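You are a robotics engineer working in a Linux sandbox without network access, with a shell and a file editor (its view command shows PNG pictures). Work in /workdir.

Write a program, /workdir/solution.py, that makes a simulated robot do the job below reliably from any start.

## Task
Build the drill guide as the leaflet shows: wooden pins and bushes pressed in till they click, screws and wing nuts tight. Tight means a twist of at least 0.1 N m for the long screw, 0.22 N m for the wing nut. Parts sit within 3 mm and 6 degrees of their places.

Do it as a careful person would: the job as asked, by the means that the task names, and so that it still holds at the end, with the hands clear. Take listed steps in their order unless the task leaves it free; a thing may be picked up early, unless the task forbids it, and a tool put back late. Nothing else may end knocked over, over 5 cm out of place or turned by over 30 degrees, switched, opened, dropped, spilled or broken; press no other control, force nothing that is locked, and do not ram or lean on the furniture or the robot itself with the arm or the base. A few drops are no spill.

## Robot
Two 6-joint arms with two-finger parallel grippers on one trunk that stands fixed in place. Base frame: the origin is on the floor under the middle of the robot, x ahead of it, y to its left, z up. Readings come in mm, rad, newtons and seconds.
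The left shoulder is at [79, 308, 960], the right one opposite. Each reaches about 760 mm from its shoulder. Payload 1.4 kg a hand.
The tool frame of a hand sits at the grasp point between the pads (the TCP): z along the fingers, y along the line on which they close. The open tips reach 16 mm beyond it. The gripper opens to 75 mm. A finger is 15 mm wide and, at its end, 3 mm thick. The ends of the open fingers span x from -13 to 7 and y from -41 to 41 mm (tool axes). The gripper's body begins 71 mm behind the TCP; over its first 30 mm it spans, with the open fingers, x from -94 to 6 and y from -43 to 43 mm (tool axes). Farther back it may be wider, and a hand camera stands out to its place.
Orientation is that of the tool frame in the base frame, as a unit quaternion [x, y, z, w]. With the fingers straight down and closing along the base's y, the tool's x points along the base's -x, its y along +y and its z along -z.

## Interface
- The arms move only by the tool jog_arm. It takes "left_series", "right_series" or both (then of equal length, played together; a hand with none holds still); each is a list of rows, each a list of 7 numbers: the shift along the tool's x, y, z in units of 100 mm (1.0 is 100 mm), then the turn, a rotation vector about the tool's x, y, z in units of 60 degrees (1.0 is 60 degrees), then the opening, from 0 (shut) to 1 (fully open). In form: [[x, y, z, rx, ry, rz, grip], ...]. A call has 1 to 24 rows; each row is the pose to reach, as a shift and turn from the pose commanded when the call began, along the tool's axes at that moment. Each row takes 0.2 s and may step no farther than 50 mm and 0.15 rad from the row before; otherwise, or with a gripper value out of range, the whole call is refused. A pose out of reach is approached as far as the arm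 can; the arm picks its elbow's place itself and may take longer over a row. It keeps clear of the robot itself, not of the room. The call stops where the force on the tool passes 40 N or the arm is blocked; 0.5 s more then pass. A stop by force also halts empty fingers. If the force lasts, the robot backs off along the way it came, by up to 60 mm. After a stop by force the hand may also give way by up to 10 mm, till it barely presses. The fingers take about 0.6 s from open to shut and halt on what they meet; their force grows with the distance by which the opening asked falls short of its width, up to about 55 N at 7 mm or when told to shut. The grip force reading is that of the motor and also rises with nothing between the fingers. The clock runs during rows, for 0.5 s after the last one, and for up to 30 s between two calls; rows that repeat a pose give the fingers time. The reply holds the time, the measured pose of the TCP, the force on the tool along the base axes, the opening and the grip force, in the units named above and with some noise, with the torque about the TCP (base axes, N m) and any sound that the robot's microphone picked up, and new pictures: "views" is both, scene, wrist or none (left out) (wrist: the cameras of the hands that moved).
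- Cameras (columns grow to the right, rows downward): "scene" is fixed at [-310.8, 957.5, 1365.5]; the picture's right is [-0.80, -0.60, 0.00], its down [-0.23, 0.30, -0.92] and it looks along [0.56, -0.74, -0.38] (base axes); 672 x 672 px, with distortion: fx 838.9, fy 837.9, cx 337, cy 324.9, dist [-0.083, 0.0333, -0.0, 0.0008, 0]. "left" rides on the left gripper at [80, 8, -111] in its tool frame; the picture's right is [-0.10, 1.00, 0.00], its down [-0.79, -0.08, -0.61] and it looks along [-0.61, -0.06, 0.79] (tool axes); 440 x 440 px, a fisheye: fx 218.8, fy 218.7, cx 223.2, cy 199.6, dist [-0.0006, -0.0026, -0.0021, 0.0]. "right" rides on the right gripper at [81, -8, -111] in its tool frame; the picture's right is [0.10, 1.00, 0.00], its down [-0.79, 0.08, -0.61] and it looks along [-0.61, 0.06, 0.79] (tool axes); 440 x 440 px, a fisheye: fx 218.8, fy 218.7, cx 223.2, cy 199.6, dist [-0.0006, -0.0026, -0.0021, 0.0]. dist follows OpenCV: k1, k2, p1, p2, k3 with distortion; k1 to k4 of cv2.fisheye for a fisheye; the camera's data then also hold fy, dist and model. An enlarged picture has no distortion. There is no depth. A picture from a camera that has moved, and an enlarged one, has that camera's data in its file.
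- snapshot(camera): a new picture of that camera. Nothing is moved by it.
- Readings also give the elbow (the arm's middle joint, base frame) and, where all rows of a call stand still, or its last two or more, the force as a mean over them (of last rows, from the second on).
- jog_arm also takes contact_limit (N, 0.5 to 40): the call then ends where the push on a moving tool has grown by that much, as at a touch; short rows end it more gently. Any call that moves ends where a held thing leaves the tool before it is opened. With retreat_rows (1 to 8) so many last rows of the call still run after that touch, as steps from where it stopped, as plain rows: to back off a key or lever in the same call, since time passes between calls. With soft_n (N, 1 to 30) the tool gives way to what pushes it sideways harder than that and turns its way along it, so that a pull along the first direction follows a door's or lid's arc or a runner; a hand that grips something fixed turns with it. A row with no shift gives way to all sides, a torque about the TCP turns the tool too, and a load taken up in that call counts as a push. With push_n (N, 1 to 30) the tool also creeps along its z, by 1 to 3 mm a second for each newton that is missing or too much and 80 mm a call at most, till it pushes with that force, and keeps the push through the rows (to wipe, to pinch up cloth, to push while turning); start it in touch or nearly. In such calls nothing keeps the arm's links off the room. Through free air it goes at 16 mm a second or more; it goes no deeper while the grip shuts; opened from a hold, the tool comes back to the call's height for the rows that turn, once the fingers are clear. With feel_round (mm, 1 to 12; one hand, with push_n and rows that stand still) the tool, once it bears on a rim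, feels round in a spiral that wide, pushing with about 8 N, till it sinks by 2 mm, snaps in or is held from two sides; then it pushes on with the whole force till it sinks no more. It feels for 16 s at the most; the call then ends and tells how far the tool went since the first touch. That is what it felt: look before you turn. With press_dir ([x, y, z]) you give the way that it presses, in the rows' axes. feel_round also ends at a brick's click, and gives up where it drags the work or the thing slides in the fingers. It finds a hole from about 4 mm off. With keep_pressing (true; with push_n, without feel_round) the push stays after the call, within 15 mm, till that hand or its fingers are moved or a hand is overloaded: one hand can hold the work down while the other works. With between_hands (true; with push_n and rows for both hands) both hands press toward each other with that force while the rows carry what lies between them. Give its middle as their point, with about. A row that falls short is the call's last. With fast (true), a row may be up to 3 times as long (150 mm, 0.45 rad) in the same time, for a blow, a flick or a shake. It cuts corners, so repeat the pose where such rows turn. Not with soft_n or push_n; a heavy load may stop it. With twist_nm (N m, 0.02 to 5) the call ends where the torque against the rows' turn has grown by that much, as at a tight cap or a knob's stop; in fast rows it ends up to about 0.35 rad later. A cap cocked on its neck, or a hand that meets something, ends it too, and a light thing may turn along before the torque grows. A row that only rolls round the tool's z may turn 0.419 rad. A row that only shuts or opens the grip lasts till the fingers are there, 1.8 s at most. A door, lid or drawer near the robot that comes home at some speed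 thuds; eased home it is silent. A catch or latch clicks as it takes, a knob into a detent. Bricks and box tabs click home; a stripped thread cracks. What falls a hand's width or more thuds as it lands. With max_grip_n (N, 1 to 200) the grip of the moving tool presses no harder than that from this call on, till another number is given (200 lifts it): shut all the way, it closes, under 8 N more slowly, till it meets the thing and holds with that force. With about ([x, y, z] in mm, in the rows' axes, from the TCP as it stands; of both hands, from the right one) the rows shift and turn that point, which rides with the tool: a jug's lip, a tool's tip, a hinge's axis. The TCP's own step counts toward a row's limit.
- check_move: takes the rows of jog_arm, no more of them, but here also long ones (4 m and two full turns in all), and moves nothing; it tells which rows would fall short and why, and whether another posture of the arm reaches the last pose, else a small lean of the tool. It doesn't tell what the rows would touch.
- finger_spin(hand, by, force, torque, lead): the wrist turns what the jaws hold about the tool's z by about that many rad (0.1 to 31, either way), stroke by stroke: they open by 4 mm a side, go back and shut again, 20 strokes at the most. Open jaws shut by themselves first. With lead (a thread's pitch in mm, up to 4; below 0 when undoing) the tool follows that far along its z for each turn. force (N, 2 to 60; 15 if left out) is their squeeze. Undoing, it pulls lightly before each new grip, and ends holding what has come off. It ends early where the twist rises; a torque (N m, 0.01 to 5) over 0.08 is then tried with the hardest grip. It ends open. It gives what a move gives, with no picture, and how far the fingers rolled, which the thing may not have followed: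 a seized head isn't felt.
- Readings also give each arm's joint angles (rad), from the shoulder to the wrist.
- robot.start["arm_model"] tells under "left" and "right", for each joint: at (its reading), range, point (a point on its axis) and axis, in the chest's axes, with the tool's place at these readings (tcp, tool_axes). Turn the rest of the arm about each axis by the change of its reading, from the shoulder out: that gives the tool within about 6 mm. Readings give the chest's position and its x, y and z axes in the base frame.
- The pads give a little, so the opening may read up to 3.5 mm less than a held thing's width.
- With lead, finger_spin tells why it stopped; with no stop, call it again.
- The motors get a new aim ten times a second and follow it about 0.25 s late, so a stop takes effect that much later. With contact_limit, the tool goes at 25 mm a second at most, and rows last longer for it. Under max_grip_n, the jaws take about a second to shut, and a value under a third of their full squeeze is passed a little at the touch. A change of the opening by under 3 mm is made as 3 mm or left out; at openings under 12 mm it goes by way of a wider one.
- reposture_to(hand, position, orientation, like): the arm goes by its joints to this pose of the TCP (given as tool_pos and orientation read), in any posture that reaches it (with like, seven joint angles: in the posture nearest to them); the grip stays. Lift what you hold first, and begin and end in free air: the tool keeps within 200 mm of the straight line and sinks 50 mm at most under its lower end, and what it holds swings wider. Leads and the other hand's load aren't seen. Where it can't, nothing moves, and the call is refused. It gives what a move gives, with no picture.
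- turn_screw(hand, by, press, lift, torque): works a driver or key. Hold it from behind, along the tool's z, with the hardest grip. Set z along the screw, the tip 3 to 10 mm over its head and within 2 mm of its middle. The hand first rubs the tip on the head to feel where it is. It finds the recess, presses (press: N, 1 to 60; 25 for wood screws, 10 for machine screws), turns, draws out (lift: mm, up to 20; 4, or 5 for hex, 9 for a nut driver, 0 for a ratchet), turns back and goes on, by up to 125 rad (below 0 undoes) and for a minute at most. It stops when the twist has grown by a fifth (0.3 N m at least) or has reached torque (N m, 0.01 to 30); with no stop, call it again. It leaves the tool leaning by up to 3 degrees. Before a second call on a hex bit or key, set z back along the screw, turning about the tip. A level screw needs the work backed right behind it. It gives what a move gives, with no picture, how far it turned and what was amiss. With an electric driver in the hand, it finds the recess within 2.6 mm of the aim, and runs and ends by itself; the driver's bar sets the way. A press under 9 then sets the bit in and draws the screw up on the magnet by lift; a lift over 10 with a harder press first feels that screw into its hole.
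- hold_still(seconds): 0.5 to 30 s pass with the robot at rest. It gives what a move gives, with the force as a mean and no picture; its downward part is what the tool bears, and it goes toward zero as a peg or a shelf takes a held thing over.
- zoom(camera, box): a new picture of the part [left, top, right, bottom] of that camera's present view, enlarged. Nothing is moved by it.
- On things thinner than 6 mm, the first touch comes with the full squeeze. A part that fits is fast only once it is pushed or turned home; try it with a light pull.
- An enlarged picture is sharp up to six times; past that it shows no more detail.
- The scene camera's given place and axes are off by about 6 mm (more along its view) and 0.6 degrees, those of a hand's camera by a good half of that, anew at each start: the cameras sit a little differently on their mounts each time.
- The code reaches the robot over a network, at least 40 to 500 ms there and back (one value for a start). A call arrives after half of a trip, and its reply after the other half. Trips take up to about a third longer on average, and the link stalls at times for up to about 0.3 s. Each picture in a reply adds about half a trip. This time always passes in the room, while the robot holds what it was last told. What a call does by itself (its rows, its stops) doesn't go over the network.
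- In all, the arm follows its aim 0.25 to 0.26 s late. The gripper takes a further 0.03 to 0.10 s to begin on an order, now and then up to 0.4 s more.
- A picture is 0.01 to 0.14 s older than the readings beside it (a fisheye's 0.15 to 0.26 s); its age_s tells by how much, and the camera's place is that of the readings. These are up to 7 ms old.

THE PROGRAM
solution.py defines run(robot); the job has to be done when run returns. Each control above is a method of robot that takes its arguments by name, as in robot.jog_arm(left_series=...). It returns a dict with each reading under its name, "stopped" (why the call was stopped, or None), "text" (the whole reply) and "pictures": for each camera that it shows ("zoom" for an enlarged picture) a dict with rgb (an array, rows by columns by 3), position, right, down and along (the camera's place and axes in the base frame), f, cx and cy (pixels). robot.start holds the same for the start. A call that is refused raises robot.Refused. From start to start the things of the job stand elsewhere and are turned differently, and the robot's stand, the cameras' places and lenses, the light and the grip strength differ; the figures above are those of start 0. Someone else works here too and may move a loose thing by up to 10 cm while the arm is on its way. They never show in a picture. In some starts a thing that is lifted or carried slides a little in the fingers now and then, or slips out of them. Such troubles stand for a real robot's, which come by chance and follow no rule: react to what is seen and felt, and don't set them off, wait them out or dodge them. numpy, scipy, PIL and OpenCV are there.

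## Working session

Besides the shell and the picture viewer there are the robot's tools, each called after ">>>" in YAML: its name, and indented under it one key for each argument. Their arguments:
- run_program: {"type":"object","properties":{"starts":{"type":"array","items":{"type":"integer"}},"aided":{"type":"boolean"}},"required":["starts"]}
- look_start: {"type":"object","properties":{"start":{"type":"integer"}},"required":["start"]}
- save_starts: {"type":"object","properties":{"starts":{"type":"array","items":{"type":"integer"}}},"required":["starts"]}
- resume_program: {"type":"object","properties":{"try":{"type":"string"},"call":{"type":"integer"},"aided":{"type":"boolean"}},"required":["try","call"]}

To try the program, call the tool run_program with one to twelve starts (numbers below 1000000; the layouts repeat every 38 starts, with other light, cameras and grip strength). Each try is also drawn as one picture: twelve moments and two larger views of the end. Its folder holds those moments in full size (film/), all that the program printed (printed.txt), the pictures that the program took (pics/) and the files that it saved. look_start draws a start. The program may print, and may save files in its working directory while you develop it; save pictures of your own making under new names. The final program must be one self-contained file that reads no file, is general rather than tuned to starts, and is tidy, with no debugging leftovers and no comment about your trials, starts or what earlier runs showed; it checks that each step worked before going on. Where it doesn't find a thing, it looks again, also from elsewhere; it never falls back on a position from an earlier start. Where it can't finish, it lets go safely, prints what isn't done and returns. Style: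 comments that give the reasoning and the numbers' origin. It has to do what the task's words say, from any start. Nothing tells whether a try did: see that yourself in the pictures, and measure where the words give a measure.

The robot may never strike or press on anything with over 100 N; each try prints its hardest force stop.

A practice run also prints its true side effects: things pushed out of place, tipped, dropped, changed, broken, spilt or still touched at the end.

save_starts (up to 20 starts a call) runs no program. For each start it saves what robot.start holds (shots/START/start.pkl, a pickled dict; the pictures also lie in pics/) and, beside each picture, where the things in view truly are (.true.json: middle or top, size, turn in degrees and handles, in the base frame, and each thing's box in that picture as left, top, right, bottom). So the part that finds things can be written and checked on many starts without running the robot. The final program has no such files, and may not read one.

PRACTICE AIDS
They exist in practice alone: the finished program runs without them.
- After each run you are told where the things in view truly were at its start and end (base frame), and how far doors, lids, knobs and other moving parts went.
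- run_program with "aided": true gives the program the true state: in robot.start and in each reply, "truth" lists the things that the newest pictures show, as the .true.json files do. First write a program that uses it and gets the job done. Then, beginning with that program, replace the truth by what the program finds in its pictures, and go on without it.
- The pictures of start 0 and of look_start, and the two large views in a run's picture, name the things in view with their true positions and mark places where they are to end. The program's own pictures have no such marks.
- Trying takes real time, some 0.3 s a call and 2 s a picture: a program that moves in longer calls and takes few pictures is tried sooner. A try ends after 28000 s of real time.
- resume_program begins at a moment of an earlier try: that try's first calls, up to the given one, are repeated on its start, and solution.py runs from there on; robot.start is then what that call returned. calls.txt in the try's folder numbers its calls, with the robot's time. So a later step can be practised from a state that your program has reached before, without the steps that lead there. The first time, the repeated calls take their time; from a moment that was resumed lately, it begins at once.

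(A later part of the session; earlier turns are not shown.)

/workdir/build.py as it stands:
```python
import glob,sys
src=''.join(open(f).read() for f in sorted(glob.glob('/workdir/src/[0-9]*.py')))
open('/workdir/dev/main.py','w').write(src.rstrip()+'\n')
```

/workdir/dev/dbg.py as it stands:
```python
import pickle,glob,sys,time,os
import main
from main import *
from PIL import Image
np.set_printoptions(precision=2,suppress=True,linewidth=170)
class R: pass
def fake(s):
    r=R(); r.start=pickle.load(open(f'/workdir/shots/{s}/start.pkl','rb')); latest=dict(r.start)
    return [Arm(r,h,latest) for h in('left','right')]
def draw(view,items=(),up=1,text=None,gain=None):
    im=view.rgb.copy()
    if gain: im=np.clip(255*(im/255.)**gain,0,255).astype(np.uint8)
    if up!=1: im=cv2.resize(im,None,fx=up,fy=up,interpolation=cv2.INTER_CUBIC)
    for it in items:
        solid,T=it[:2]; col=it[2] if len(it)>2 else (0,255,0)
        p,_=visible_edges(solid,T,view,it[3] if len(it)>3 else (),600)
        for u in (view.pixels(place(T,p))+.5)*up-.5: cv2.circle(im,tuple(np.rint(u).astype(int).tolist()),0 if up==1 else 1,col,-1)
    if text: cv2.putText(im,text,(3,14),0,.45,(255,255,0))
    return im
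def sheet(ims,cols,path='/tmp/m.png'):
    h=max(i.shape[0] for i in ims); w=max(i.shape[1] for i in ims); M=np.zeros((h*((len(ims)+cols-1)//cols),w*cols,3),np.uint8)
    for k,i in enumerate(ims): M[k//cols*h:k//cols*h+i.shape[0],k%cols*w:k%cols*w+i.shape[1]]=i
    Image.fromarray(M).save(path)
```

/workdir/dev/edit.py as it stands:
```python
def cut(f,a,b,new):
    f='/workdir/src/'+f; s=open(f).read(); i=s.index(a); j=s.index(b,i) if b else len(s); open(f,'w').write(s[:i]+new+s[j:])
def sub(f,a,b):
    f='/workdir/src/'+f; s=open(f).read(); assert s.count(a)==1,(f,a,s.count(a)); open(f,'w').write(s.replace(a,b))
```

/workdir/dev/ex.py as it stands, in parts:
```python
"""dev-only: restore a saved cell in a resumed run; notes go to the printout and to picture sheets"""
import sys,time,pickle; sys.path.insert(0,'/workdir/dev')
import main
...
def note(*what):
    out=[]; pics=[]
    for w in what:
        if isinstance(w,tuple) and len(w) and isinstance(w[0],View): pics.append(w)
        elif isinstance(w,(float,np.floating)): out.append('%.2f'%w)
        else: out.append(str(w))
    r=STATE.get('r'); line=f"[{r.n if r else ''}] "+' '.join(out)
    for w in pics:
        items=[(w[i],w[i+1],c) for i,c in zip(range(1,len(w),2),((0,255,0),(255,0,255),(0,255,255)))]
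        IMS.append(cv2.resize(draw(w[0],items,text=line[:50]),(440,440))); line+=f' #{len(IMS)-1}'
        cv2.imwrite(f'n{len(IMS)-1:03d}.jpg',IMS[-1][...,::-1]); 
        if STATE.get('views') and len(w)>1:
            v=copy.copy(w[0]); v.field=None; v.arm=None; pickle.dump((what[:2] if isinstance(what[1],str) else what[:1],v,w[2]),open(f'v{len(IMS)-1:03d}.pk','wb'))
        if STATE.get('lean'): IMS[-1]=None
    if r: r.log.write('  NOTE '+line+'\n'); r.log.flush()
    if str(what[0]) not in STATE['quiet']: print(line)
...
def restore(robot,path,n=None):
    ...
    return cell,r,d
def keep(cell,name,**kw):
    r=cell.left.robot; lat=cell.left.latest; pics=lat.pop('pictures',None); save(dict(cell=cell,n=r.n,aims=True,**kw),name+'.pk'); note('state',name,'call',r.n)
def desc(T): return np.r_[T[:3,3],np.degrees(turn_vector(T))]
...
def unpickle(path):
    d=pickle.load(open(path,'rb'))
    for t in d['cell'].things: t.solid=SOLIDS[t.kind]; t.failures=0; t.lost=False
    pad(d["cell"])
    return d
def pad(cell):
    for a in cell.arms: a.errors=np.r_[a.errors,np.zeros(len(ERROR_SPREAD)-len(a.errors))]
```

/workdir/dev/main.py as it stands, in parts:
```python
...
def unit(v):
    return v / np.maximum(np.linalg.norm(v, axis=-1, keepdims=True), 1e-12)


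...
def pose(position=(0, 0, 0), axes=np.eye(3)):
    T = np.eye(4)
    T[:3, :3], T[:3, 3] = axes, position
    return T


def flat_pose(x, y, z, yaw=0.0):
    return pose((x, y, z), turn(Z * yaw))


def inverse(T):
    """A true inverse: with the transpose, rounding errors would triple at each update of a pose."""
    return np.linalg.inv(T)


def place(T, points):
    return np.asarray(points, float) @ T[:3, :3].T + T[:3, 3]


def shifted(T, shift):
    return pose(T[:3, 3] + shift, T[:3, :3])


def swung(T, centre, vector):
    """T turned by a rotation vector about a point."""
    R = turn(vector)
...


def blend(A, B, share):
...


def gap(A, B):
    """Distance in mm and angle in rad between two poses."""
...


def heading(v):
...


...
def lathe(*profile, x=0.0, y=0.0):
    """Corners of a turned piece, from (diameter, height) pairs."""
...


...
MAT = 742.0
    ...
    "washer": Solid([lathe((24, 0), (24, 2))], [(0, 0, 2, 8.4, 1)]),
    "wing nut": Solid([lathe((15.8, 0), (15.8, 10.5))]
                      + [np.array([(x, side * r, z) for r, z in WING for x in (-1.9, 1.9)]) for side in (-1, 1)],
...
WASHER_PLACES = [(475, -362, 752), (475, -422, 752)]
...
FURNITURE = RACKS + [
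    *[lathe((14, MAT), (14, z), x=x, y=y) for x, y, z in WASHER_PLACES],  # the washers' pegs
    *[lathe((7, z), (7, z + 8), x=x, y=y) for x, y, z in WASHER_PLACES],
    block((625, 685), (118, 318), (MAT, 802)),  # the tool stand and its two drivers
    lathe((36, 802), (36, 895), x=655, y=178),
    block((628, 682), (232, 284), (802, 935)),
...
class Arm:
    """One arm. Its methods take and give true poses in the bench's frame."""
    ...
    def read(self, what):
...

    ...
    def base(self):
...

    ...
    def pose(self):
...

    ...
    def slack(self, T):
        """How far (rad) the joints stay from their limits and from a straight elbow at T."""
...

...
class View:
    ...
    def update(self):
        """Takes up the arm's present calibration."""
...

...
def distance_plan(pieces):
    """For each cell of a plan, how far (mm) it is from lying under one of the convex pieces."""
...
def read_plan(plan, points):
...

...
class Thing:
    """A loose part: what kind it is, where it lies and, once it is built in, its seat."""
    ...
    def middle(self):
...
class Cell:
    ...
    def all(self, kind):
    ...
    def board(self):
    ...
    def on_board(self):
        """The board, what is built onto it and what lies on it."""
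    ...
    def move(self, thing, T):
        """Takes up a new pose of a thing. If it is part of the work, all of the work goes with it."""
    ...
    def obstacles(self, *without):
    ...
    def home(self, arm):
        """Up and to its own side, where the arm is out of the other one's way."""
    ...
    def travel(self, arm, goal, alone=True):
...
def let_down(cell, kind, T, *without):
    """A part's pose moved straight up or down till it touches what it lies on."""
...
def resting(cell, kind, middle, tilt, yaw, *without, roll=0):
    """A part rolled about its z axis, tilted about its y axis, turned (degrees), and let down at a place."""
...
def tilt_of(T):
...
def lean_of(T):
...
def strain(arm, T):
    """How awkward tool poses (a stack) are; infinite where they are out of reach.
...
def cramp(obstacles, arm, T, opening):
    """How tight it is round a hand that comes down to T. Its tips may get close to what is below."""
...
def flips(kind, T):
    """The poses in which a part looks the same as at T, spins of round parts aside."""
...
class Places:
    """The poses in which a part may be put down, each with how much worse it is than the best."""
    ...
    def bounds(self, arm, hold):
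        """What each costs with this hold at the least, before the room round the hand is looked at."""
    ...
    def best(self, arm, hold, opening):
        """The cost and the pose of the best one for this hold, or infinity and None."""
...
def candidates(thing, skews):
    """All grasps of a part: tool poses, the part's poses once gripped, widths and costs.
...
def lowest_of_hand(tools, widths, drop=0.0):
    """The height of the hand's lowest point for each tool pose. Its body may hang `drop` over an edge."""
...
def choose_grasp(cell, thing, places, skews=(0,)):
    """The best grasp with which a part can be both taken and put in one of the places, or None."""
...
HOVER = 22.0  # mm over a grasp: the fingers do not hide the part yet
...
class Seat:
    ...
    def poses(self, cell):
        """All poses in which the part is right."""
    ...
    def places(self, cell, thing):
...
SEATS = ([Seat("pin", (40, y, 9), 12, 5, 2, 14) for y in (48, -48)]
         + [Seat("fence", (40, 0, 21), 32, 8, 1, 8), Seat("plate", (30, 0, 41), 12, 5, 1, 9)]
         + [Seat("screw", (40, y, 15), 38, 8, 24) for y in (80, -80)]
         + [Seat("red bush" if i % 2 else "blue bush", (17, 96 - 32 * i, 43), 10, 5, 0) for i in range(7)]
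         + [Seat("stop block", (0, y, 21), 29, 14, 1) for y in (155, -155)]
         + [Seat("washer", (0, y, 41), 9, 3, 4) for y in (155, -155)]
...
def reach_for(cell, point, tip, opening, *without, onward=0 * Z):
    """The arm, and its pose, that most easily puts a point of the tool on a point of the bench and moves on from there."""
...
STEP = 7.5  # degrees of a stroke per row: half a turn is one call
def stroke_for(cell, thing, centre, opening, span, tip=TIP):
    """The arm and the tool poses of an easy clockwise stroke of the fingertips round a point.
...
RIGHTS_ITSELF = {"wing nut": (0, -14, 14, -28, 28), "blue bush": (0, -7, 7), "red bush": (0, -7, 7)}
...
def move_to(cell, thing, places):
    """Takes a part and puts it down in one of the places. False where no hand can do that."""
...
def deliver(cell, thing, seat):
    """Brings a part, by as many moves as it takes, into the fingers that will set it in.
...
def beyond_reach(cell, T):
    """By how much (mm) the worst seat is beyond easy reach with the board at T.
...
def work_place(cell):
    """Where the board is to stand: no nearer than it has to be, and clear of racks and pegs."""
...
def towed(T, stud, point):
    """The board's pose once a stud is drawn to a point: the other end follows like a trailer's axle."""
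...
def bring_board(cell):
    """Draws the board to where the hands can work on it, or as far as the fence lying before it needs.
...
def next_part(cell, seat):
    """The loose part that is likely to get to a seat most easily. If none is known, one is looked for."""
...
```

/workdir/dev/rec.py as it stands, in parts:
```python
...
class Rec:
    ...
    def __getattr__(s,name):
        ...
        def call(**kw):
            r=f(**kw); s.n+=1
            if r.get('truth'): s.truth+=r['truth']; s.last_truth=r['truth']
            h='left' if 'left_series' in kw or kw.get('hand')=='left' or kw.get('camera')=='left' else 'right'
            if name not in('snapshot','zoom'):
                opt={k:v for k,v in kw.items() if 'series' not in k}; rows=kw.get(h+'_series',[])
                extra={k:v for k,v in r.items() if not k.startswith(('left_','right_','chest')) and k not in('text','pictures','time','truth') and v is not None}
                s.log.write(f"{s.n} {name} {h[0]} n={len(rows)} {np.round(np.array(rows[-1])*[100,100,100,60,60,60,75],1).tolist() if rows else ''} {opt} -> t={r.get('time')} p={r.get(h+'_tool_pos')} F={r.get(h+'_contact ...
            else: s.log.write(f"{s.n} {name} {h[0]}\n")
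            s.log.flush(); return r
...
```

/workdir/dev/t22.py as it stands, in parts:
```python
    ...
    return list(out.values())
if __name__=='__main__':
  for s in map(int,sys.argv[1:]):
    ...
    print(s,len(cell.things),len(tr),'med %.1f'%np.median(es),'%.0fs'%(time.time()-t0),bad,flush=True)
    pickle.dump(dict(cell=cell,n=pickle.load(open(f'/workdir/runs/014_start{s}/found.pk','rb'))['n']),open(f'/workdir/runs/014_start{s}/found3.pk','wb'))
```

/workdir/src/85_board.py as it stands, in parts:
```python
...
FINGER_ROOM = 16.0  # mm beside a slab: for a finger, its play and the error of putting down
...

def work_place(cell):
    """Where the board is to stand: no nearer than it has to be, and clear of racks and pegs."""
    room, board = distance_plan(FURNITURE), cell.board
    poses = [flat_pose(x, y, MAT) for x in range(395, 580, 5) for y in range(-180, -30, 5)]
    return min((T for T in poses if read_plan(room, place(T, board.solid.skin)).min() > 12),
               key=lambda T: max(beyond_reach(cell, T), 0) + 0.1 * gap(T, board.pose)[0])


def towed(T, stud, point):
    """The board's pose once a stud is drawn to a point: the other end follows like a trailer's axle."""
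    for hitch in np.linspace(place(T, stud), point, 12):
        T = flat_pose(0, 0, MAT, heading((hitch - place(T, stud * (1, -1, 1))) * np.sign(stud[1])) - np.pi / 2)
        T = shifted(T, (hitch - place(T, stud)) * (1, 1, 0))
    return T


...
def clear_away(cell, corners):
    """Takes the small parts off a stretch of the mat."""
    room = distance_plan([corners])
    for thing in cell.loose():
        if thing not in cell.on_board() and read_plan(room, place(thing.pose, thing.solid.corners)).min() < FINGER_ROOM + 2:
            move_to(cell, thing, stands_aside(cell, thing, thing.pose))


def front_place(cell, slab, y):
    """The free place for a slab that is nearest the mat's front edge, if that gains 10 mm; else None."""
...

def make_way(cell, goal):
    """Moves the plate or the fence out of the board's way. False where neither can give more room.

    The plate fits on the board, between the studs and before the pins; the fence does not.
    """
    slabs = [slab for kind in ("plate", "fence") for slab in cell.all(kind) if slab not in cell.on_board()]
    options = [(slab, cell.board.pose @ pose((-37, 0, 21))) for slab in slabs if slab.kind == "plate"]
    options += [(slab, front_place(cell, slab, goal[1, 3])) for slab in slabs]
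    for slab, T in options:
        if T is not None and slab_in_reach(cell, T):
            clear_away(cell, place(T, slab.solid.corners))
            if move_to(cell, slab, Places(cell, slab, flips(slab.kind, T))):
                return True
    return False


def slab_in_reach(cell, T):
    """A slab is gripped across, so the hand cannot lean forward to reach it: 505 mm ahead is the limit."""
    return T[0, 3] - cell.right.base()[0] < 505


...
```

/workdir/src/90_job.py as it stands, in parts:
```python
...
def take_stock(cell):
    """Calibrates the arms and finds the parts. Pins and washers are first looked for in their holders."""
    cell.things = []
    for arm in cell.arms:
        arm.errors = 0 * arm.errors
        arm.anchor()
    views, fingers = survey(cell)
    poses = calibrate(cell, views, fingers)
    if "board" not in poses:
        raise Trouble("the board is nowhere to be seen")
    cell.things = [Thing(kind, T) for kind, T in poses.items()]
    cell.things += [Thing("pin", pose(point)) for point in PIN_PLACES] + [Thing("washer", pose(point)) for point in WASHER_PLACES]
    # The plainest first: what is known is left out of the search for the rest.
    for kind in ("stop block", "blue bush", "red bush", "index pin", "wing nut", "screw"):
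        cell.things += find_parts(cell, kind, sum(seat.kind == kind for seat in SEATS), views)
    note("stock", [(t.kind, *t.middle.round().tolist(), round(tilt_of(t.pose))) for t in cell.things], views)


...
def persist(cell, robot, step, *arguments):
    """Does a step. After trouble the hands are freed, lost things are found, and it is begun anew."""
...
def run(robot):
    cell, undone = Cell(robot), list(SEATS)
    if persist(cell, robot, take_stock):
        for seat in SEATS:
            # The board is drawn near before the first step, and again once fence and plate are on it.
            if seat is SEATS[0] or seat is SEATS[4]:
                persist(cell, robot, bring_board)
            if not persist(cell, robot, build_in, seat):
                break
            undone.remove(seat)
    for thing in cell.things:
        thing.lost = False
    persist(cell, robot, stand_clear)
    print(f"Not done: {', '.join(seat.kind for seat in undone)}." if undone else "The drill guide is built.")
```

```bash
cd /workdir && python - <<'EOF'
s=open('dev/ex.py').read()
s=s.replace('''def pad(cell):
''','''def pad(cell):
    cell.lane=getattr(cell,'lane',[])
    for t in cell.things: t.clicked=getattr(t,'clicked',False); t.seat=getattr(t,'seat',None)
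    for a in cell.arms: a.free=getattr(a,'free',0.); a.heard=''; a.held=getattr(a,'held',None)
''')
s=s.replace("        if isinstance(w,tuple) and len(w) and isinstance(w[0],View): pics.append(w)\n","        if isinstance(w,list) and len(w) and isinstance(w[0],View): STATE['survey']=w\n        elif isinstance(w,tuple) and len(w) and isinstance(w[0],View): pics.append(w)\n")
open('dev/ex.py','w').write(s)
EOF
cat > dev/dry.py <<'EOF'
"""offline dry run of the planner with ideal moves"""
import sys; sys.path.insert(0,'/workdir/dev')
from ex import *
def fake(cell):
    for a in cell.arms: a.here=cell.home(a); a.opening=75
    Arm.pose=lambda a:a.here
    Arm.width=lambda a:a.opening if not a.held else a.span
    def follow(a,poses,**k): a.here=poses[-1]
    Arm.follow=follow
    main.look_at=lambda *a:True
    def take(cell,thing,g):
        a=g.arm; a.opening=g.opening; cell.travel(a,shifted(g.pose,HOVER*Z)); a.held,a.hold,a.span,a.taken_from=thing,g.hold,g.width,thing.pose; a.opening=0; a.here=shifted(g.pose,28*Z); return True
    def put_down(cell,a,target,opening):
        t=a.held; cell.travel(a,shifted(target@inverse(a.hold),10*Z)); a.held=None; a.opening=opening; a.here=shifted(a.here,12*Z)
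        print('    move',t.kind,t.middle.round(),round(tilt_of(t.pose)),'->',place(target,t.solid.middle).round(),round(tilt_of(target)),a.name[0]); t.pose=target
        if t.kind in RIGHTS_ITSELF and 0.1<tilt_of(t.pose)<35: t.pose=let_down(cell,t.kind,swung(t.pose,t.pose[:3,3],unit(np.cross(t.pose[:3,2],Z))*np.radians(tilt_of(t.pose))),t)
    def pull(cell,stud,shift):
        b=cell.board; start=place(b.pose,stud); a,T=reach_for(cell,start,10*Z,22,onward=shift); a.opening=22; cell.travel(a,shifted(T,30*Z))
        cell.move(b,towed(b.pose,stud,start+shift)); a.here=shifted(T,shift+22*Z)
        print('    pull',stud[1],shift.round(),a.name[0],round(lean_of(T)),'slack %.2f'%a.slack(T),'->',b.pose[:2,3].round(),round(np.degrees(heading(b.pose[:3,0]))))
    main.take,main.put_down,main.pull=take,put_down,pull
if __name__=='__main__':
  full=sys.argv[1]=='full'; STATE['quiet']=() if full else ('plan',)
  for s in sys.argv[2:]:
    cell=unpickle(f'/workdir/runs/014_start{s}/found3.pk')['cell']; fake(cell); t0=time.time()
    print('START',s,'feet',cell.left.base().round(),'excess %.0f'%beyond_reach(cell,cell.board.pose),'goal',work_place(cell)[:2,3],'%.0f'%beyond_reach(cell,work_place(cell)))
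    try:
        for i,seat in enumerate(SEATS):
            if i in (0,4): bring_board(cell); print('  board',cell.board.pose[:2,3].round(),'excess %.0f'%beyond_reach(cell,cell.board.pose),'%.0fs'%(time.time()-t0))
            if not full and i>=4: break
            t=next_part(cell,seat)
            if full or i in(2,3):
                a,target=deliver(cell,t,seat); cell.travel(a,shifted(target@inverse(a.hold),(seat.travel+14)*Z)); a.held=None; a.opening=a.span+12
            else: target=seat.poses(cell)[0]
            t.pose,t.seat=target,seat
            if full and seat.kind=='wing nut': print('    stroke',len(stroke_for(cell,t,place(target,5*Z),48,180,np.array([-1.0,0,17]))[1])*STEP)
            if full and seat.kind=='screw': print('    stroke',len(stroke_for(cell,t,place(target,38*Z),20,160)[1])*STEP)
        print('  OK %.0fs'%(time.time()-t0))
    except Trouble as e: print('  TROUBLE',e)
EOF
export OMP_NUM_THREADS=1; (python dev/dry.py b 0 2 5 7 13 17 > /tmp/a.txt 2>&1 &) ; python dev/dry.py b 1 4 6 14 18 19 > /tmp/b.txt 2>&1; sleep 45; cat /tmp/a.txt /tmp/b.txt
```

```text
START 0 feet [ 64. 303. 960.] excess 96 goal [ 460. -115.] -2
    move stop block [ 357. -312.  752.] 0 -> [ 565. -377.  752.] 0 r
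    pull 155.0 [-18.  -0.   0.] l 25 slack 0.39 -> [ 561. -113.] 3
    pull -155.0 [-20.  -0.   0.] r 15 slack 0.47 -> [ 551. -113.] -1
    move plate [ 385. -112.  748.] 0 -> [ 514. -113.  769.] 0 r
    move blue bush [352.  36. 753.] 0 -> [ 440. -502.  752.] 0 r
    move index pin [348.  77. 763.] 0 -> [ 415. -402.  762.] 0 r
    move fence [ 455. -112.  752.] 0 -> [ 330. -115.  752.] 0 r
    pull 155.0 [-51.  -1.   0.] l 25 slack 0.47 -> [ 525. -112.] 9
    pull -155.0 [-89.  -5.   0.] r 15 slack 0.51 -> [ 480. -116.] -8
    pull 155.0 [-41.   3.   0.] l 15 slack 0.47 -> [ 460. -115.] 0
  board [ 460. -115.] excess -2 1s
  board [ 460. -115.] excess -2 2s
  OK 2s
START 2 feet [-35. 350. 959.] excess 188 goal [ 395. -165.] 8
    move washer [ 475. -362.  753.] 0 -> [ 415. -427.  743.] 0 r
    move stop block [ 423. -337.  752.] 0 -> [ 540. -402.  752.] 0 r
    move red bush [329.  37. 753.] 0 -> [ 415. -377.  752.] 0 r
    move wing nut [ 347. -275.  751.] 90 -> [ 365. -477.  751.] 90 r
    pull 155.0 [-18.  -5.   0.] r 50 slack 0.44 -> [ 561. -118.] 3
    pull -155.0 [-18.  -5.   0.] r 35 slack 0.52 -> [ 552. -122.] 0
    move plate [ 385. -112.  748.] 0 -> [ 340. -165.  748.] 0 r
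    move fence [ 455. -113.  752.] 0 -> [ 398. -165.  752.] 0 r
    pull 155.0 [-48. -13.   0.] r 45 slack 0.46 -> [ 528. -134.] 9
    pull -155.0 [-58. -12.   0.] r 30 slack 0.46 -> [ 500. -144.] -2
    pull 155.0 [-11.  -2.   0.] r 30 slack 0.34 -> [ 494. -146.] 0
    move plate [ 340. -165.  748.] 0 -> [ 457. -146.  769.] 0 r
    move fence [ 398. -165.  752.] 0 -> [ 330. -165.  752.] 0 r
    pull -155.0 [-51. -10.   0.] r 20 slack 0.49 -> [ 468. -158.] -9
    pull 155.0 [-63.  -4.   0.] r 30 slack 0.54 -> [ 436. -163.] 3
    pull -155.0 [-17.  -1.   0.] r 15 slack 0.63 -> [ 428. -164.] 0
  board [ 428. -164.] excess 38 3s
    pull 155.0 [-34.  -1.   0.] r 15 slack 0.46 -> [ 411. -164.] 6
    pull -155.0 [-31.  -2.   0.] r 15 slack 0.64 -> [ 395. -165.] 0
  board [ 395. -165.] excess 8 3s
  OK 3s
START 5 feet [ 66. 201. 960.] excess 108 goal [ 455. -130.] -0
    move blue bush [391.  24. 753.] 0 -> [465. 123. 752.] 0 l
    move index pin [383. -43. 763.] 0 -> [ 490. -502.  762.] 0 r
    pull 155.0 [-16.  -3.   0.] l 20 slack 0.46 -> [ 562. -115.] 3
    pull -155.0 [-19.  -3.   0.] r 20 slack 0.46 -> [ 552. -117.] -1
    move plate [ 362. -197.  748.] 0 -> [ 515. -117.  769.] 0 r
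    move blue bush [333.  59. 753.] 0 -> [ 565. -427.  752.] 0 r
    move fence [ 455. -112.  752.] 0 -> [ 330. -130.  752.] 0 r
    pull 155.0 [-51.  -7.   0.] l 15 slack 0.47 -> [ 527. -122.] 9
    pull -155.0 [-96. -10.   0.] r 15 slack 0.50 -> [ 479. -132.] -9
    pull 155.0 [-48.   4.   0.] l 15 slack 0.66 -> [ 455. -130.] 0
  board [ 455. -130.] excess -0 1s
  board [ 455. -130.] excess -0 2s
  OK 2s
START 7 feet [ 60. 349. 961.] excess 97 goal [ 485. -160.] -1
    move washer [ 475. -362.  753.] 0 -> [ 415. -452.  743.] 0 r
    move red bush [415.  21. 752.] 0 -> [ 590. -402.  752.] 0 r
    pull 155.0 [-17. -10.   0.] r 30 slack 0.52 -> [ 561. -122.] 3
    pull -155.0 [-19.  -9.   0.] r 15 slack 0.54 -> [ 552. -130.] 0
    move plate [ 373. -183.  748.] 0 -> [ 515. -130.  769.] 0 r
    move fence [ 455. -112.  752.] 0 -> [ 330. -160.  752.] 0 r
    pull 155.0 [-49. -21.   0.] r 25 slack 0.47 -> [ 528. -150.] 9
    pull -155.0 [-67. -12.   0.] r 15 slack 0.55 -> [ 495. -160.] -4
    pull 155.0 [-20.   1.   0.] r 15 slack 0.62 -> [ 485. -160.] 0
  board [ 485. -160.] excess -1 1s
  board [ 485. -160.] excess -1 2s
  OK 2s
START 13 feet [-37. 201. 957.] excess 205 goal [ 395. -135.] 40
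    move stop block [ 405. -361.  752.] 0 -> [ 390. -402.  752.] 0 r
    move blue bush [341.  53. 753.] 0 -> [465.  98. 752.] 0 l
    pull 155.0 [-18.  -2.   0.] l 40 slack 0.45 -> [ 561. -114.] 3
    pull -155.0 [-18.  -2.   0.] r 40 slack 0.36 -> [ 552. -116.] 0
    move plate [ 385. -112.  748.] 0 -> [ 340. -135.  748.] 0 r
    move fence [ 455. -112.  752.] 0 -> [ 398. -135.  752.] 0 l
    pull 155.0 [-48.  -6.   0.] l 35 slack 0.40 -> [ 528. -120.] 9
    pull -155.0 [-54.  -6.   0.] r 35 slack 0.33 -> [ 501. -124.] -1
    pull 155.0 [-9. -1.  0.] l 25 slack 0.41 -> [ 496. -125.] 0
  board [ 496. -125.] excess 135 1s
  TROUBLE no hand gets at the fence at [ 398. -135.  752.]
START 17 feet [119. 253. 963.] excess 57 goal [ 500. -110.] -0
    pull -155.0 [-18.   1.   0.] r 15 slack 0.59 -> [ 561. -112.] -4
    pull 155.0 [-20.   1.   0.] l 15 slack 0.63 -> [ 551. -112.] 0
  board [ 551. -112.] excess 41 0s
    pull -155.0 [-50.   2.   0.] r 15 slack 0.58 -> [ 525. -112.] -9
    pull 155.0 [-50.   4.   0.] l 15 slack 0.75 -> [ 500. -110.] 0
  board [ 500. -110.] excess -0 1s
  OK 1s
START 1 feet [163. 301. 964.] excess 2 goal [ 565. -110.] -4
  board [ 570. -112.] excess 2 0s
  board [ 570. -112.] excess 2 1s
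  OK 1s
START 4 feet [168. 248. 963.] excess 18 goal [ 550. -115.] -0
  board [ 570. -112.] excess 18 0s
  board [ 570. -112.] excess 18 1s
  OK 1s
START 6 feet [154. 295. 962.] excess 7 goal [ 560. -110.] -1
  board [ 570. -112.] excess 7 0s
  board [ 570. -112.] excess 7 0s
  OK 0s
START 14 feet [  0. 303. 960.] excess 147 goal [ 405. -105.] 0
    move stop block [ 367. -287.  752.] 0 -> [ 415. -477.  752.] 0 r
    move red bush [415.  98. 753.] 0 -> [465. 123. 752.] 0 l
    move red bush [366.  59. 753.] 0 -> [ 415. -402.  752.] 0 r
    move screw [335.  24. 748.] 82 -> [ 415. -352.  748.] 82 r
    pull 155.0 [-17.   1.   0.] l 40 slack 0.46 -> [ 561. -112.] 3
    pull -155.0 [-17.   1.   0.] r 25 slack 0.48 -> [ 553. -111.] 0
    move plate [ 385. -112.  748.] 0 -> [ 340. -105.  748.] 0 r
    move fence [ 455. -112.  752.] 0 -> [ 398. -105.  752.] 0 r
    pull 155.0 [-48.   2.   0.] l 35 slack 0.41 -> [ 528. -107.] 9
    pull -155.0 [-57.   0.   0.] r 20 slack 0.42 -> [ 500. -105.] -2
    pull 155.0 [-10.   0.   0.] l 25 slack 0.45 -> [ 495. -105.] 0
    move plate [ 340. -105.  748.] 0 -> [ 458. -105.  769.] 0 r
    move fence [ 398. -105.  752.] 0 -> [ 330. -105.  752.] 0 r
    pull -155.0 [-50.   0.   0.] r 15 slack 0.51 -> [ 470. -107.] -9
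    pull 155.0 [-65.   3.   0.] l 25 slack 0.50 -> [ 437. -106.] 3
    pull -155.0 [-19.   0.   0.] r 15 slack 0.65 -> [ 427. -105.] 0
  board [ 427. -105.] excess 19 2s
  board [ 427. -105.] excess 19 2s
  OK 2s
START 18 feet [ 15. 202. 961.] excess 145 goal [ 405. -120.] -2
    move stop block [ 415. -332.  752.] 0 -> [ 515. -502.  752.] 0 r
    move wing nut [ 512. -320.  750.] 89 -> [ 540. -402.  750.] 89 r
    move screw [398.  64. 747.] 85 -> [415.  98. 747.] 85 l
    pull 155.0 [-17.  -1.   0.] l 30 slack 0.48 -> [ 561. -113.] 3
    pull -155.0 [-17.  -1.   0.] r 25 slack 0.44 -> [ 553. -114.] 0
    move plate [370. -84. 748.] 0 -> [ 516. -114.  769.] 0 r
    move fence [ 455. -112.  752.] 0 -> [ 330. -120.  752.] 0 r
    pull 155.0 [-48.  -2.   0.] l 25 slack 0.46 -> [ 529. -114.] 9
    pull -155.0 [-96.  -5.   0.] r 20 slack 0.37 -> [ 480. -119.] -9
    pull 155.0 [-75.   1.   0.] l 15 slack 0.46 -> [ 443. -120.] 5
    pull -155.0 [-29.  -1.   0.] r 15 slack 0.49 -> [ 428. -120.] 0
  board [ 428. -120.] excess 17 2s
  board [ 428. -120.] excess 17 2s
  OK 2s
START 19 feet [149. 201. 960.] excess 29 goal [ 540. -120.] -0
    pull -155.0 [-18.  -5.   0.] r 15 slack 0.48 -> [ 561. -117.] -3
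    pull 155.0 [-19.  -2.   0.] l 15 slack 0.68 -> [ 551. -119.] 0
  board [ 551. -119.] excess 9 0s
  board [ 551. -119.] excess 9 1s
  OK 1s
```

```bash
cd /workdir && cat > /tmp/t1.py <<'EOF'
import sys; sys.path.insert(0,'/workdir/dev')
from dry import *
STATE['quiet']=('plan',)
cell=unpickle(f'/workdir/runs/014_start13/found3.pk')['cell']; fake(cell)
import io,contextlib
with contextlib.redirect_stdout(io.StringIO()): bring_board(cell)
p=cell.all('plate')[0]; print(p.pose[:3,3],cell.board.pose[:3,3],cell.left.base(),cell.right.base())
tools,parts,widths,costs=candidates(p,(0,))
ob=cell.obstacles(p)
for x in (-37,-45,-55,-70,-100):
  T=cell.board.pose@pose((x,0,21)); out=[]
  for arm in cell.arms:
    a=strain(arm,tools); H=T@np.linalg.inv(parts)@tools; b=strain(arm,H)
    ok=np.nonzero(np.isfinite(a+b))[0]
    out.append((arm.name,np.isfinite(a).sum(),np.isfinite(b).sum(),sorted({(round(lean_of(tools[i])),round(cramp(ob,arm,tools[i],60),1),round(cramp(ob,arm,H[i],56),1),round(float(arm.slack(H[i])),2)) for i in ok if costs[i]<0.4})[:6]))
  print(x,T[0,3],out)
EOF
OMP_NUM_THREADS=1 python /tmp/t1.py | sed 's/np.float64//g; s/np.int64//g'
```

```text
[ 340. -135.  742.] [ 496.3 -125.1  742. ] [-37.3 200.7 957.2] [ -51.3 -400.2  952.1]
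-37 459.3028672405672 [('left', (80), (72), [(42, inf, inf, 0.13), (42, inf, inf, 0.14), (45, inf, inf, 0.23), (45, inf, inf, 0.24), (48, inf, inf, 0.31), (48, inf, inf, 0.32)]), ('right', (134), (71), [(-39, inf, inf, 0.17), (-39, inf, inf, 0.18), (-36, inf, inf, 0.17), (-36, inf, inf, 0.18), (-33, inf, 0, 0.17), (-33, inf, inf, 0.17)])]
-45 451.303038103652 [('left', (80), (84), [(39, inf, inf, 0.16), (42, inf, inf, 0.26), (45, inf, inf, 0.34), (48, inf, inf, 0.41), (51, inf, inf, 0.47), (51, inf, inf, 0.48)]), ('right', (134), (84), [(-39, inf, inf, 0.17), (-36, inf, inf, 0.17), (-33, inf, 0, 0.17), (-33, inf, inf, 0.16), (-30, inf, 0, 0.16), (-30, inf, inf, 0.16)])]
-55 441.303251682508 [('left', (80), (87), [(39, inf, inf, 0.3), (39, inf, inf, 0.31), (42, inf, inf, 0.38), (45, inf, inf, 0.45), (48, inf, inf, 0.51), (48, inf, inf, 0.52)]), ('right', (134), (96), [(-39, inf, inf, 0.16), (-39, inf, inf, 0.17), (-36, inf, inf, 0.16), (-36, inf, inf, 0.17), (-33, inf, 0, 0.16), (-33, inf, inf, 0.16)])]
-70 426.303572050792 [('left', (80), (86), [(33, inf, inf, 0.31), (39, inf, inf, 0.46), (39, inf, inf, 0.47), (42, inf, inf, 0.53), (45, inf, inf, 0.59), (48, inf, inf, 0.64)]), ('right', (134), (108), [(-39, inf, inf, 0.15), (-39, inf, inf, 0.16), (-36, inf, inf, 0.15), (-36, inf, inf, 0.16), (-33, inf, 0, 0.15), (-33, inf, inf, 0.15)])]
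-100 396.30421278736003 [('left', (80), (66), [(21, 0, 0, 0.26), (21, inf, 0, 0.26), (27, 0, 0, 0.45), (27, inf, 0, 0.45), (33, inf, 0, 0.6), (39, inf, 0, 0.72)]), ('right', (134), (120), [(-39, inf, inf, 0.13), (-39, inf, inf, 0.14), (-36, inf, inf, 0.13), (-36, inf, inf, 0.14), (-33, inf, 0, 0.13), (-33, inf, inf, 0.13)])]
```

```bash
cd /workdir && cat > /tmp/t1.py <<'EOF'
import sys; sys.path.insert(0,'/workdir/dev')
from dry import *
STATE['quiet']=('plan',)
cell=unpickle(f'/workdir/runs/014_start13/found3.pk')['cell']; fake(cell)
cell.things=[t for t in cell.things if t.kind in SLABS+('pin',)]
b=cell.board; f=cell.all('fence')[0]; p=cell.all('plate')[0]
for t,s in zip(cell.all('pin'),SEATS): t.seat=s; t.pose=b.pose@s.local
for y in (-150,-135,-100,-70,-45):
  out=[]
  for x in (395,410,420,430,440):
    f.seat=None; f.pose=flat_pose(330,y,MAT); p.pose=flat_pose(345,-450,MAT); cell.move(b,flat_pose(x,y,MAT))
    if x<425: f.pose=flat_pose(290,y,MAT)
    else: p.pose=b.pose@pose((-37,0,21))
    g=choose_grasp(cell,f,SEATS[2].places(cell,f))
    f.seat=SEATS[2]; f.pose=b.pose@f.seat.local; p.pose=b.pose@pose((-37,0,21))
    h=choose_grasp(cell,p,SEATS[3].places(cell,p))
    out.append(f"{x}: "+' '.join(f"{k.arm.name[0]}{lean_of(k.pose):.0f}/{k.cost:.1f}" if k else '-' for k in (g,h)))
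  print(y,out)
EOF
OMP_NUM_THREADS=1 python /tmp/t1.py | sed 's/np.float64//g; s/np.int64//g'
```

```text
-150 ['395: r27/1.6 r27/1.1', '410: r33/3.5 r33/3.0', '420: r39/6.8 r39/6.1', '430: r45/12.3 r-27/7.8', '440: r54/23.4 r-33/10.1']
-135 ['395: r33/2.0 r27/1.7', '410: r39/5.6 r33/3.7', '420: r42/8.8 r39/6.7', '430: r48/15.2 r-27/8.6', '440: l54/23.8 r-33/11.1']
-100 ['395: l33/1.9 l27/1.7', '410: l33/4.4 l33/3.4', '420: l39/6.7 l39/6.0', '430: l45/11.5 l42/8.9', '440: l48/16.3 l-30/9.9']
-70 ['395: l27/0.8 l27/0.8', '410: l33/2.2 l27/1.9', '420: l33/3.9 l33/3.2', '430: l39/6.8 l39/6.1', '440: l45/12.0 l-27/7.9']
-45 ['395: l27/0.4 l21/0.5', '410: l27/1.3 l27/1.0', '420: l33/2.4 l27/2.0', '430: l39/5.6 l33/3.5', '440: l42/9.0 l-21/6.4']
```

```bash
cd /workdir && cat > /tmp/e1.py <<'EOF'
import sys; sys.path.insert(0,'/workdir/dev')
from edit import *
f='85_board.py'
cut(f,'def work_place(','def towed(','''def work_place(cell):
    """Where the board is to stand: no nearer than it has to be, and by a way clear of racks and washers."""
    room, board = distance_plan(FURNITURE + [lathe((36, z), x=x, y=y) for x, y, z in WASHER_PLACES]), cell.board

    def clear(T):
        return all(read_plan(room, place(blend(board.pose, T, share), board.solid.skin)).min() > 12 for share in (1, 0.75, 0.5))

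    poses = [flat_pose(x, y, MAT) for x in range(395, 580, 5) for y in range(-180, -30, 5)]
    return min(filter(clear, poses), default=board.pose,
               key=lambda T: max(beyond_reach(cell, T), 0) + 0.1 * gap(T, board.pose)[0])


''')
cut(f,'def make_way(','def slab_in_reach(','''def make_way(cell, goal):
    """Moves the plate or the fence out of the board's way. False where neither can give more room.

    The plate fits on the board, before the pins and best between the studs; the fence does not.
    """
    slabs = [slab for kind in ("plate", "fence") for slab in cell.all(kind) if slab not in cell.on_board()]
    options = [(slab, cell.board.pose @ pose((-39, y, 21))) for slab in slabs if slab.kind == "plate" for y in (0, -80, 80)]
    options += [(slab, front_place(cell, slab, goal[1, 3])) for slab in slabs]
    for slab, T in options:
        if T is not None and slab_in_reach(cell, T):
            clear_away(cell, place(T, slab.solid.corners))
            if move_to(cell, slab, Places(cell, slab, flips(slab.kind, T))):
                return True
    return False


''')
sub(f,'''        if thing not in cell.on_board() and read_plan(room, place(thing.pose, thing.solid.corners)).min() < FINGER_ROOM + 2:''',
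'''        on_mat = np.vstack(thing.pieces)[:, 2].min() < MAT + 5
        if on_mat and read_plan(room, np.vstack(thing.pieces)).min() < FINGER_ROOM + 2:''')
f='90_job.py'
sub(f,'''            undone.remove(seat)
''','''            undone.remove(seat)
            note("DONE", SEATS.index(seat), seat.kind, cell)
''')
s=open('/workdir/dev/ex.py').read()
s=s.replace("        if isinstance(w,list) and len(w) and","        if isinstance(w,Cell): keep(w,'s%s'%what[1],quiet=True); out.append('t=%.0f cpu=%.0f'%(w.left.latest['time'],time.process_time()))\n        elif isinstance(w,list) and len(w) and")
s=s.replace("def keep(cell,name,**kw):","def keep(cell,name,quiet=False,**kw):").replace("; note('state',name,'call',r.n)","\n    if not quiet: note('state',name,'call',r.n)")
s=s.replace("STATE['survey']=w\n","pass\n")
s+='''
QUIET=('lower','slide','push','in hand','work','look','stroke','state','pressed','high','plan','grip','felt','hop','pushed','wiggled','caught','HEARD','stock','pulled','calibrated','DONE')
def whole(robot,quiet=QUIET):
    """the whole job with a log"""
    r=Rec(robot); STATE.update(r=r,quiet=quiet,lean=True); main.print=lambda *a:note('SAY',*a) if not str(a[0]).startswith('Trouble') else None
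    try: main.run(r)
    finally: note('END','t=%.0f cpu=%.0f'%(r.time,time.process_time()))
def onward(robot,path,quiet=QUIET,last=19):
    """the rest of the job from a kept state"""
    cell,r,d=restore(robot,path); STATE.update(quiet=quiet,lean=True); main.print=lambda *a:None
    for i,seat in enumerate(SEATS[:last+1]):
        if i<=int(os.path.basename(path)[1:-3]): continue
        if i in(0,4): persist(cell,r,bring_board)
        if not persist(cell,r,build_in,seat): break
        note('DONE',i,seat.kind,cell)
    for t in cell.things: t.lost=False
    persist(cell,r,stand_clear); note('END',i)
'''
open('/workdir/dev/ex.py','w').write(s)
s=open('/workdir/dev/rec.py').read()
s=s.replace("r=f(**kw); s.n+=1","r=f(**kw); s.n+=1; s.time=r.get('time') or s.time").replace("s.n=n0;","s.n=n0; s.time=0;")
open('/workdir/dev/rec.py','w').write(s)
sub('90_job.py','''    note("stock", [(t.kind, *t.middle.round().tolist(), round(tilt_of(t.pose))) for t in cell.things], views)
''','''    note("stock", -1, [(t.kind, *t.middle.round().tolist(), round(tilt_of(t.pose))) for t in cell.things], cell)
''')
EOF
python /tmp/e1.py && python build.py && export OMP_NUM_THREADS=1 && python dev/dry.py b 13 2 7 | grep -v pull; cat > solution.py <<'EOF'
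import sys; sys.path.insert(0,'/workdir/dev')
from ex import *
def run(robot): whole(robot)
EOF
```

```text
START 13 feet [-37. 201. 957.] excess 205 goal [ 395. -135.] 40
    move stop block [ 405. -361.  752.] 0 -> [ 390. -402.  752.] 0 r
    move blue bush [341.  53. 753.] 0 -> [465.  98. 752.] 0 l
    move plate [ 385. -112.  748.] 0 -> [ 340. -135.  748.] 0 r
    move fence [ 455. -112.  752.] 0 -> [ 398. -135.  752.] 0 l
  board [ 496. -125.] excess 135 2s
  TROUBLE no hand gets at the fence at [ 398. -135.  752.]
START 2 feet [-35. 350. 959.] excess 188 goal [ 395. -155.] 13
    move stop block [ 423. -337.  752.] 0 -> [ 390. -402.  752.] 0 r
    move red bush [418.  72. 753.] 0 -> [390.  98. 752.] 0 l
    move red bush [329.  37. 753.] 0 -> [ 440. -377.  752.] 0 r
    move wing nut [ 347. -275.  751.] 90 -> [ 540. -377.  751.] 90 r
    move plate [ 385. -112.  748.] 0 -> [ 340. -155.  748.] 0 r
    move fence [ 455. -113.  752.] 0 -> [ 398. -155.  752.] 0 r
    move plate [ 340. -155.  748.] 0 -> [ 455. -140.  769.] 0 r
    move fence [ 398. -155.  752.] 0 -> [ 330. -155.  752.] 0 r
  board [ 428. -154.] excess 43 3s
  board [ 395. -145.] excess 18 3s
  OK 3s
START 7 feet [ 60. 349. 961.] excess 97 goal [ 475. -145.] -1
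    move red bush [415.  21. 752.] 0 -> [ 415. -452.  752.] 0 r
    move plate [ 373. -183.  748.] 0 -> [ 513. -123.  769.] 0 r
    move fence [ 455. -112.  752.] 0 -> [ 330. -145.  752.] 0 r
  board [ 475. -145.] excess -1 1s
  board [ 475. -145.] excess -1 2s
  OK 2s
```

```bash
cd /workdir && export OMP_NUM_THREADS=1; (timeout 500 python dev/dry.py full 0 2 5 7 13 17 > /tmp/a.txt 2>&1 &) ; timeout 500 python dev/dry.py full 1 4 6 14 18 19 > /tmp/b.txt 2>&1; sleep 20; cat /tmp/a.txt /tmp/b.txt | grep -E "START|OK|TROUBLE|Error|stroke|line" | tr '\n' ' ' | sed 's/START/\nSTART/g; s/  */ /g'
```

```text
START 0 feet [ 64. 303. 960.] excess 96 goal [ 460. -115.] -2 stroke 165.0 stroke 165.0 stroke 187.5 stroke 187.5 OK 27s 
START 2 feet [-35. 350. 959.] excess 188 goal [ 395. -155.] 13 TROUBLE the screw could not be taken 
START 5 feet [ 66. 201. 960.] excess 108 goal [ 455. -130.] -0 stroke 165.0 stroke 165.0 [] plan red bush [559.1 165.3 752.5] 0 [(0.0, 'l', 15, True)]
START 1 feet [163. 301. 964.] excess 2 goal [ 565. -110.] -4 stroke 165.0 stroke 165.0 stroke 187.5 stroke 187.5 OK 98s 
START 4 feet [168. 248. 963.] excess 18 goal [ 550. -115.] -0 stroke 157.5 stroke 165.0 stroke 187.5 stroke 187.5 OK 42s 
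START 6 feet [154. 295. 962.] excess 7 goal [ 560. -110.] -1 stroke 165.0 stroke 165.0 stroke 187.5 stroke 187.5 OK 59s 
START 14 feet [ 0. 303. 960.] excess 147 goal [ 405. -105.] 0 stroke 105.0 stroke 165.0 stroke 187.5 stroke 187.5 OK 29s 
START 18 feet [ 15. 202. 961.] excess 145 goal [ 405. -120.] -2 stroke 165.0 stroke 165.0 stroke 187.5 stroke 187.5 OK 24s 
START 19 feet [149. 201. 960.] excess 29 goal [ 540. -120.] -0 stroke 165.0 stroke 165.0 stroke 187.5 stroke 187.5 OK 28s 
```

```bash
cd /workdir && export OMP_NUM_THREADS=1; sed -n '/START 2/,/TROUBLE/p' /tmp/a.txt | grep -v pull | sed -n '12,26p' | cut -c1-170;  sed -n '/START 5/,$p' /tmp/a.txt | grep -E "START|OK|TROUBLE"; cat > /tmp/t1.py <<'EOF'
import sys; sys.path.insert(0,'/workdir/dev')
from dry import *
STATE['quiet']=('plan',)
cell=unpickle(f'/workdir/runs/014_start13/found3.pk')['cell']; fake(cell)
import io,contextlib
with contextlib.redirect_stdout(io.StringIO()): bring_board(cell)
p=cell.all('plate')[0]; print(p.pose[:3,3],cell.board.pose[:3,3],cell.left.base(),cell.right.base())
tools,parts,widths,costs=candidates(p,(0,))
ob=cell.obstacles(p)
for y in (-80,80):
  T=cell.board.pose@pose((-39,y,21)); out=[]
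  for arm in cell.arms:
    a=strain(arm,tools); H=T@np.linalg.inv(parts)@tools; b=strain(arm,H)
    ok=np.nonzero(np.isfinite(a+b))[0]
    out.append((arm.name,sorted({(round(lean_of(tools[i])),round(cramp(ob,arm,tools[i],60),1),round(cramp(ob,arm,H[i],56),1)) for i in ok if costs[i]<0.4})[:12]))
  print(y,T[0,3],out)
EOF
python /tmp/t1.py | sed 's/np.float64//g; s/np.int64//g'
```

```text
    move pin [525. 246. 764.] 0 -> [465.  73. 764.] 0 l
[] plan pin [465.  73. 764.] 0 [(1.2, 'r', 27, True)]
[] plan pin [525. 288. 764.] 0 [(4.1, 'l', 27, False)]
    move pin [525. 288. 764.] 0 -> [465.  73. 764.] 0 l
[] plan pin [465.  73. 764.] 0 [(1.2, 'r', 27, True)]
[] plan fence [ 330. -155.  752.] 0 [(0.1, 'r', 21, True)]
[] plan plate [ 388.6 -153.6  769. ] 0 [(0.3, 'r', 15, True)]
  board [ 395. -145.] excess 18 9s
[] plan screw [570.5 253.1 748.2] 92 []
[] plan screw [570.5 253.1 748.2] 92 []
    move screw [570. 253. 748.] 92 -> [465.  73. 748.] 92 l
[] plan screw [465.   73.  748.2] 92 []
[] plan screw [465.   73.  748.2] 92 []
    move screw [465.  73. 748.] 92 -> [ 515. -252.  748.] 92 r
[] plan screw [ 515.  -252.   748.2] 92 []
START 5 feet [ 66. 201. 960.] excess 108 goal [ 455. -130.] -0
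  TROUBLE the red bush could not be taken
START 7 feet [ 60. 349. 961.] excess 97 goal [ 475. -145.] -1
  OK 32s
START 13 feet [-37. 201. 957.] excess 205 goal [ 395. -135.] 40
  TROUBLE no hand gets at the fence at [ 398. -135.  752.]
START 17 feet [119. 253. 963.] excess 57 goal [ 500. -110.] -0
[ 340. -135.  742.] [ 496.3 -125.1  742. ] [-37.3 200.7 957.2] [ -51.3 -400.2  952.1]
-80 457.82576559251044 [('left', [(57, inf, inf), (63, inf, inf)]), ('right', [(-39, inf, inf), (-36, inf, inf), (-33, inf, inf), (-30, inf, inf), (-27, inf, inf), (-21, 0, (0.1)), (-21, inf, inf), (-15, 0, 0), (-15, inf, inf), (33, inf, inf), (39, inf, inf), (42, inf, inf)])]
80 456.7800543201663 [('left', [(27, 0, 0), (27, inf, inf), (33, inf, inf), (39, inf, inf), (42, inf, inf), (45, inf, inf), (48, inf, inf), (51, inf, inf), (54, inf, inf), (57, inf, inf), (63, inf, inf)]), ('right', [(54, inf, inf), (57, inf, inf), (63, inf, inf)])]
```

```bash
cd /workdir && export OMP_NUM_THREADS=1; sed -n '/START 5/,/TROUBLE/p' /tmp/a.txt | tail -22 | head -12| cut -c1-170; tail -3 /tmp/a.txt; cat > /tmp/t1.py <<'EOF'
import sys; sys.path.insert(0,'/workdir/dev')
from dry import *
STATE['quiet']=('plan',)
cell=unpickle(f'/workdir/runs/014_start2/found3.pk')['cell']; fake(cell)
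cell.things=[t for t in cell.things if t.kind in SLABS+('pin','screw')]
b=cell.board; f=cell.all('fence')[0]; p=cell.all('plate')[0]
for t,s in zip(cell.all('pin')+[f,p],SEATS): t.seat=s; t.pose=b.pose@s.local
t=cell.all('screw')[0]; print(cell.left.base(),cell.right.base())
for bx,by in ((395,-145),(430,-145),(470,-145)):
  cell.move(b,flat_pose(bx,by,MAT))
  for seat in SEATS[4:6]:
    places=seat.places(cell,t)
    shape=resting(cell,'screw',np.array([400,-450,750.]),86,0,t)
    tools,parts,widths,costs=candidates(Thing('screw',shape),(0,))
    usable=np.nonzero((costs<0.7)&(lowest_of_hand(tools,widths)>MAT+0.3))[0]
    for arm in cell.arms[1:]:
        out={}
        for i in usable:
            h=inverse(tools[i])@parts[i]; bd=places.bounds(arm,h).min()
            if np.isfinite(bd):
                c,T=places.best(arm,h,12); k=(round(lean_of(tools[i])),round(lean_of((places.tools(h))[0])))
                out[k]=min(out.get(k,(np.inf,np.inf)),(round(c,1),round(bd,1)))
        print(bx,seat.local[1,3],'r',round(np.hypot(*(place(b.pose,seat.local[:3,3])-arm.base())[:2])),out)
EOF
python /tmp/t1.py | sed 's/np.float64//g; s/np.int64//g'
```

```text
[] plan red bush [440.   98.  752.5] 180 []
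[] plan red bush [440.   98.  752.5] 180 []
    move red bush [440.  98. 752.] 180 -> [440.  98. 752.] 180 l
[] plan red bush [440.   98.  752.5] 180 []
[] plan red bush [440.   98.  752.5] 180 []
    move red bush [440.  98. 752.] 180 -> [440.  98. 752.] 180 l
[] plan red bush [440.   98.  752.5] 180 []
[] plan red bush [440.   98.  752.5] 180 []
    move red bush [440.  98. 752.] 180 -> [440.  98. 752.] 180 l
[] plan red bush [440.   98.  752.5] 180 []
[] plan red bush [440.   98.  752.5] 180 []
    move red bush [440.  98. 752.] 180 -> [440.  98. 752.] 180 l
[] plan blue bush [465.  123.  752.5] 180 []
[] plan blue bush [465.  123.  752.5] 180 []
    move blue bush [465. 123. 752.][-34.8 350.4 958.8] [ -31.2 -247.3  942. ]
395 80.0 r 501 {(-33, 53): ((18.0), (18.0)), (-30, 56): ((22.4), (22.4)), (-27, 59): ((27.3), (27.3)), (-21, 65): ((38.4), (38.4)), (-15, 71): ((51.5), (51.5)), (-9, 77): (inf, (66.4)), (-3, 83): (inf, (83.7)), (3, 89): (inf, (104.8)), (3, -83): (inf, (18.2)), (9, -77): (inf, (15.1)), (15, -71): (inf, (12.6))}
395 -80.0 r 467 {(-33, 53): ((18.0), (18.0)), (-30, 56): ((22.4), (22.4)), (-27, 59): ((27.3), (27.3)), (-21, 65): ((38.4), (38.4)), (-15, 71): ((51.5), (51.5)), (-9, 77): (inf, (66.4)), (-3, 83): (inf, (83.7)), (3, 89): (inf, (104.5)), (3, -83): (inf, (17.7)), (9, -77): (inf, (14.9)), (15, -71): (inf, (12.5))}
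430 80.0 r 533 {(-33, 53): ((18.0), (18.0)), (-30, 56): ((22.4), (22.4)), (-27, 59): ((27.3), (27.3)), (-21, 65): ((38.4), (38.4)), (-15, 71): ((51.5), (51.5)), (-9, 77): (inf, (66.4)), (-3, 83): (inf, (83.6)), (3, 89): (inf, (103.3)), (3, -83): (inf, (18.2)), (9, -77): (inf, (15.1)), (15, -71): (inf, (12.6))}
430 -80.0 r 502 {(-33, 53): ((18.0), (18.0)), (-30, 56): ((22.4), (22.4)), (-27, 59): ((27.3), (27.3)), (-21, 65): ((38.4), (38.4)), (-15, 71): ((51.5), (51.5)), (-9, 77): (inf, (66.4)), (-3, 83): (inf, (83.5)), (3, 89): (inf, (103.4)), (3, -83): (inf, (17.9)), (9, -77): (inf, (14.9)), (15, -71): (inf, (12.5))}
470 80.0 r 571 {(-33, 53): ((18.0), (18.0)), (-30, 56): ((22.4), (22.4)), (-27, 59): ((27.3), (27.3)), (-21, 65): ((38.4), (38.4)), (-15, 71): ((51.5), (51.5)), (-9, 77): (inf, (66.4)), (-3, 83): (inf, (83.3)), (3, 89): (inf, (102.7)), (15, -71): (inf, (14.8))}
470 -80.0 r 542 {(-33, 53): ((18.0), (18.0)), (-30, 56): ((22.4), (22.4)), (-27, 59): ((27.3), (27.3)), (-21, 65): ((38.4), (38.4)), (-15, 71): ((51.5), (51.5)), (-9, 77): (inf, (66.4)), (-3, 83): (inf, (83.4)), (3, 89): (inf, (103.1)), (15, -71): (inf, (15.0))}
```

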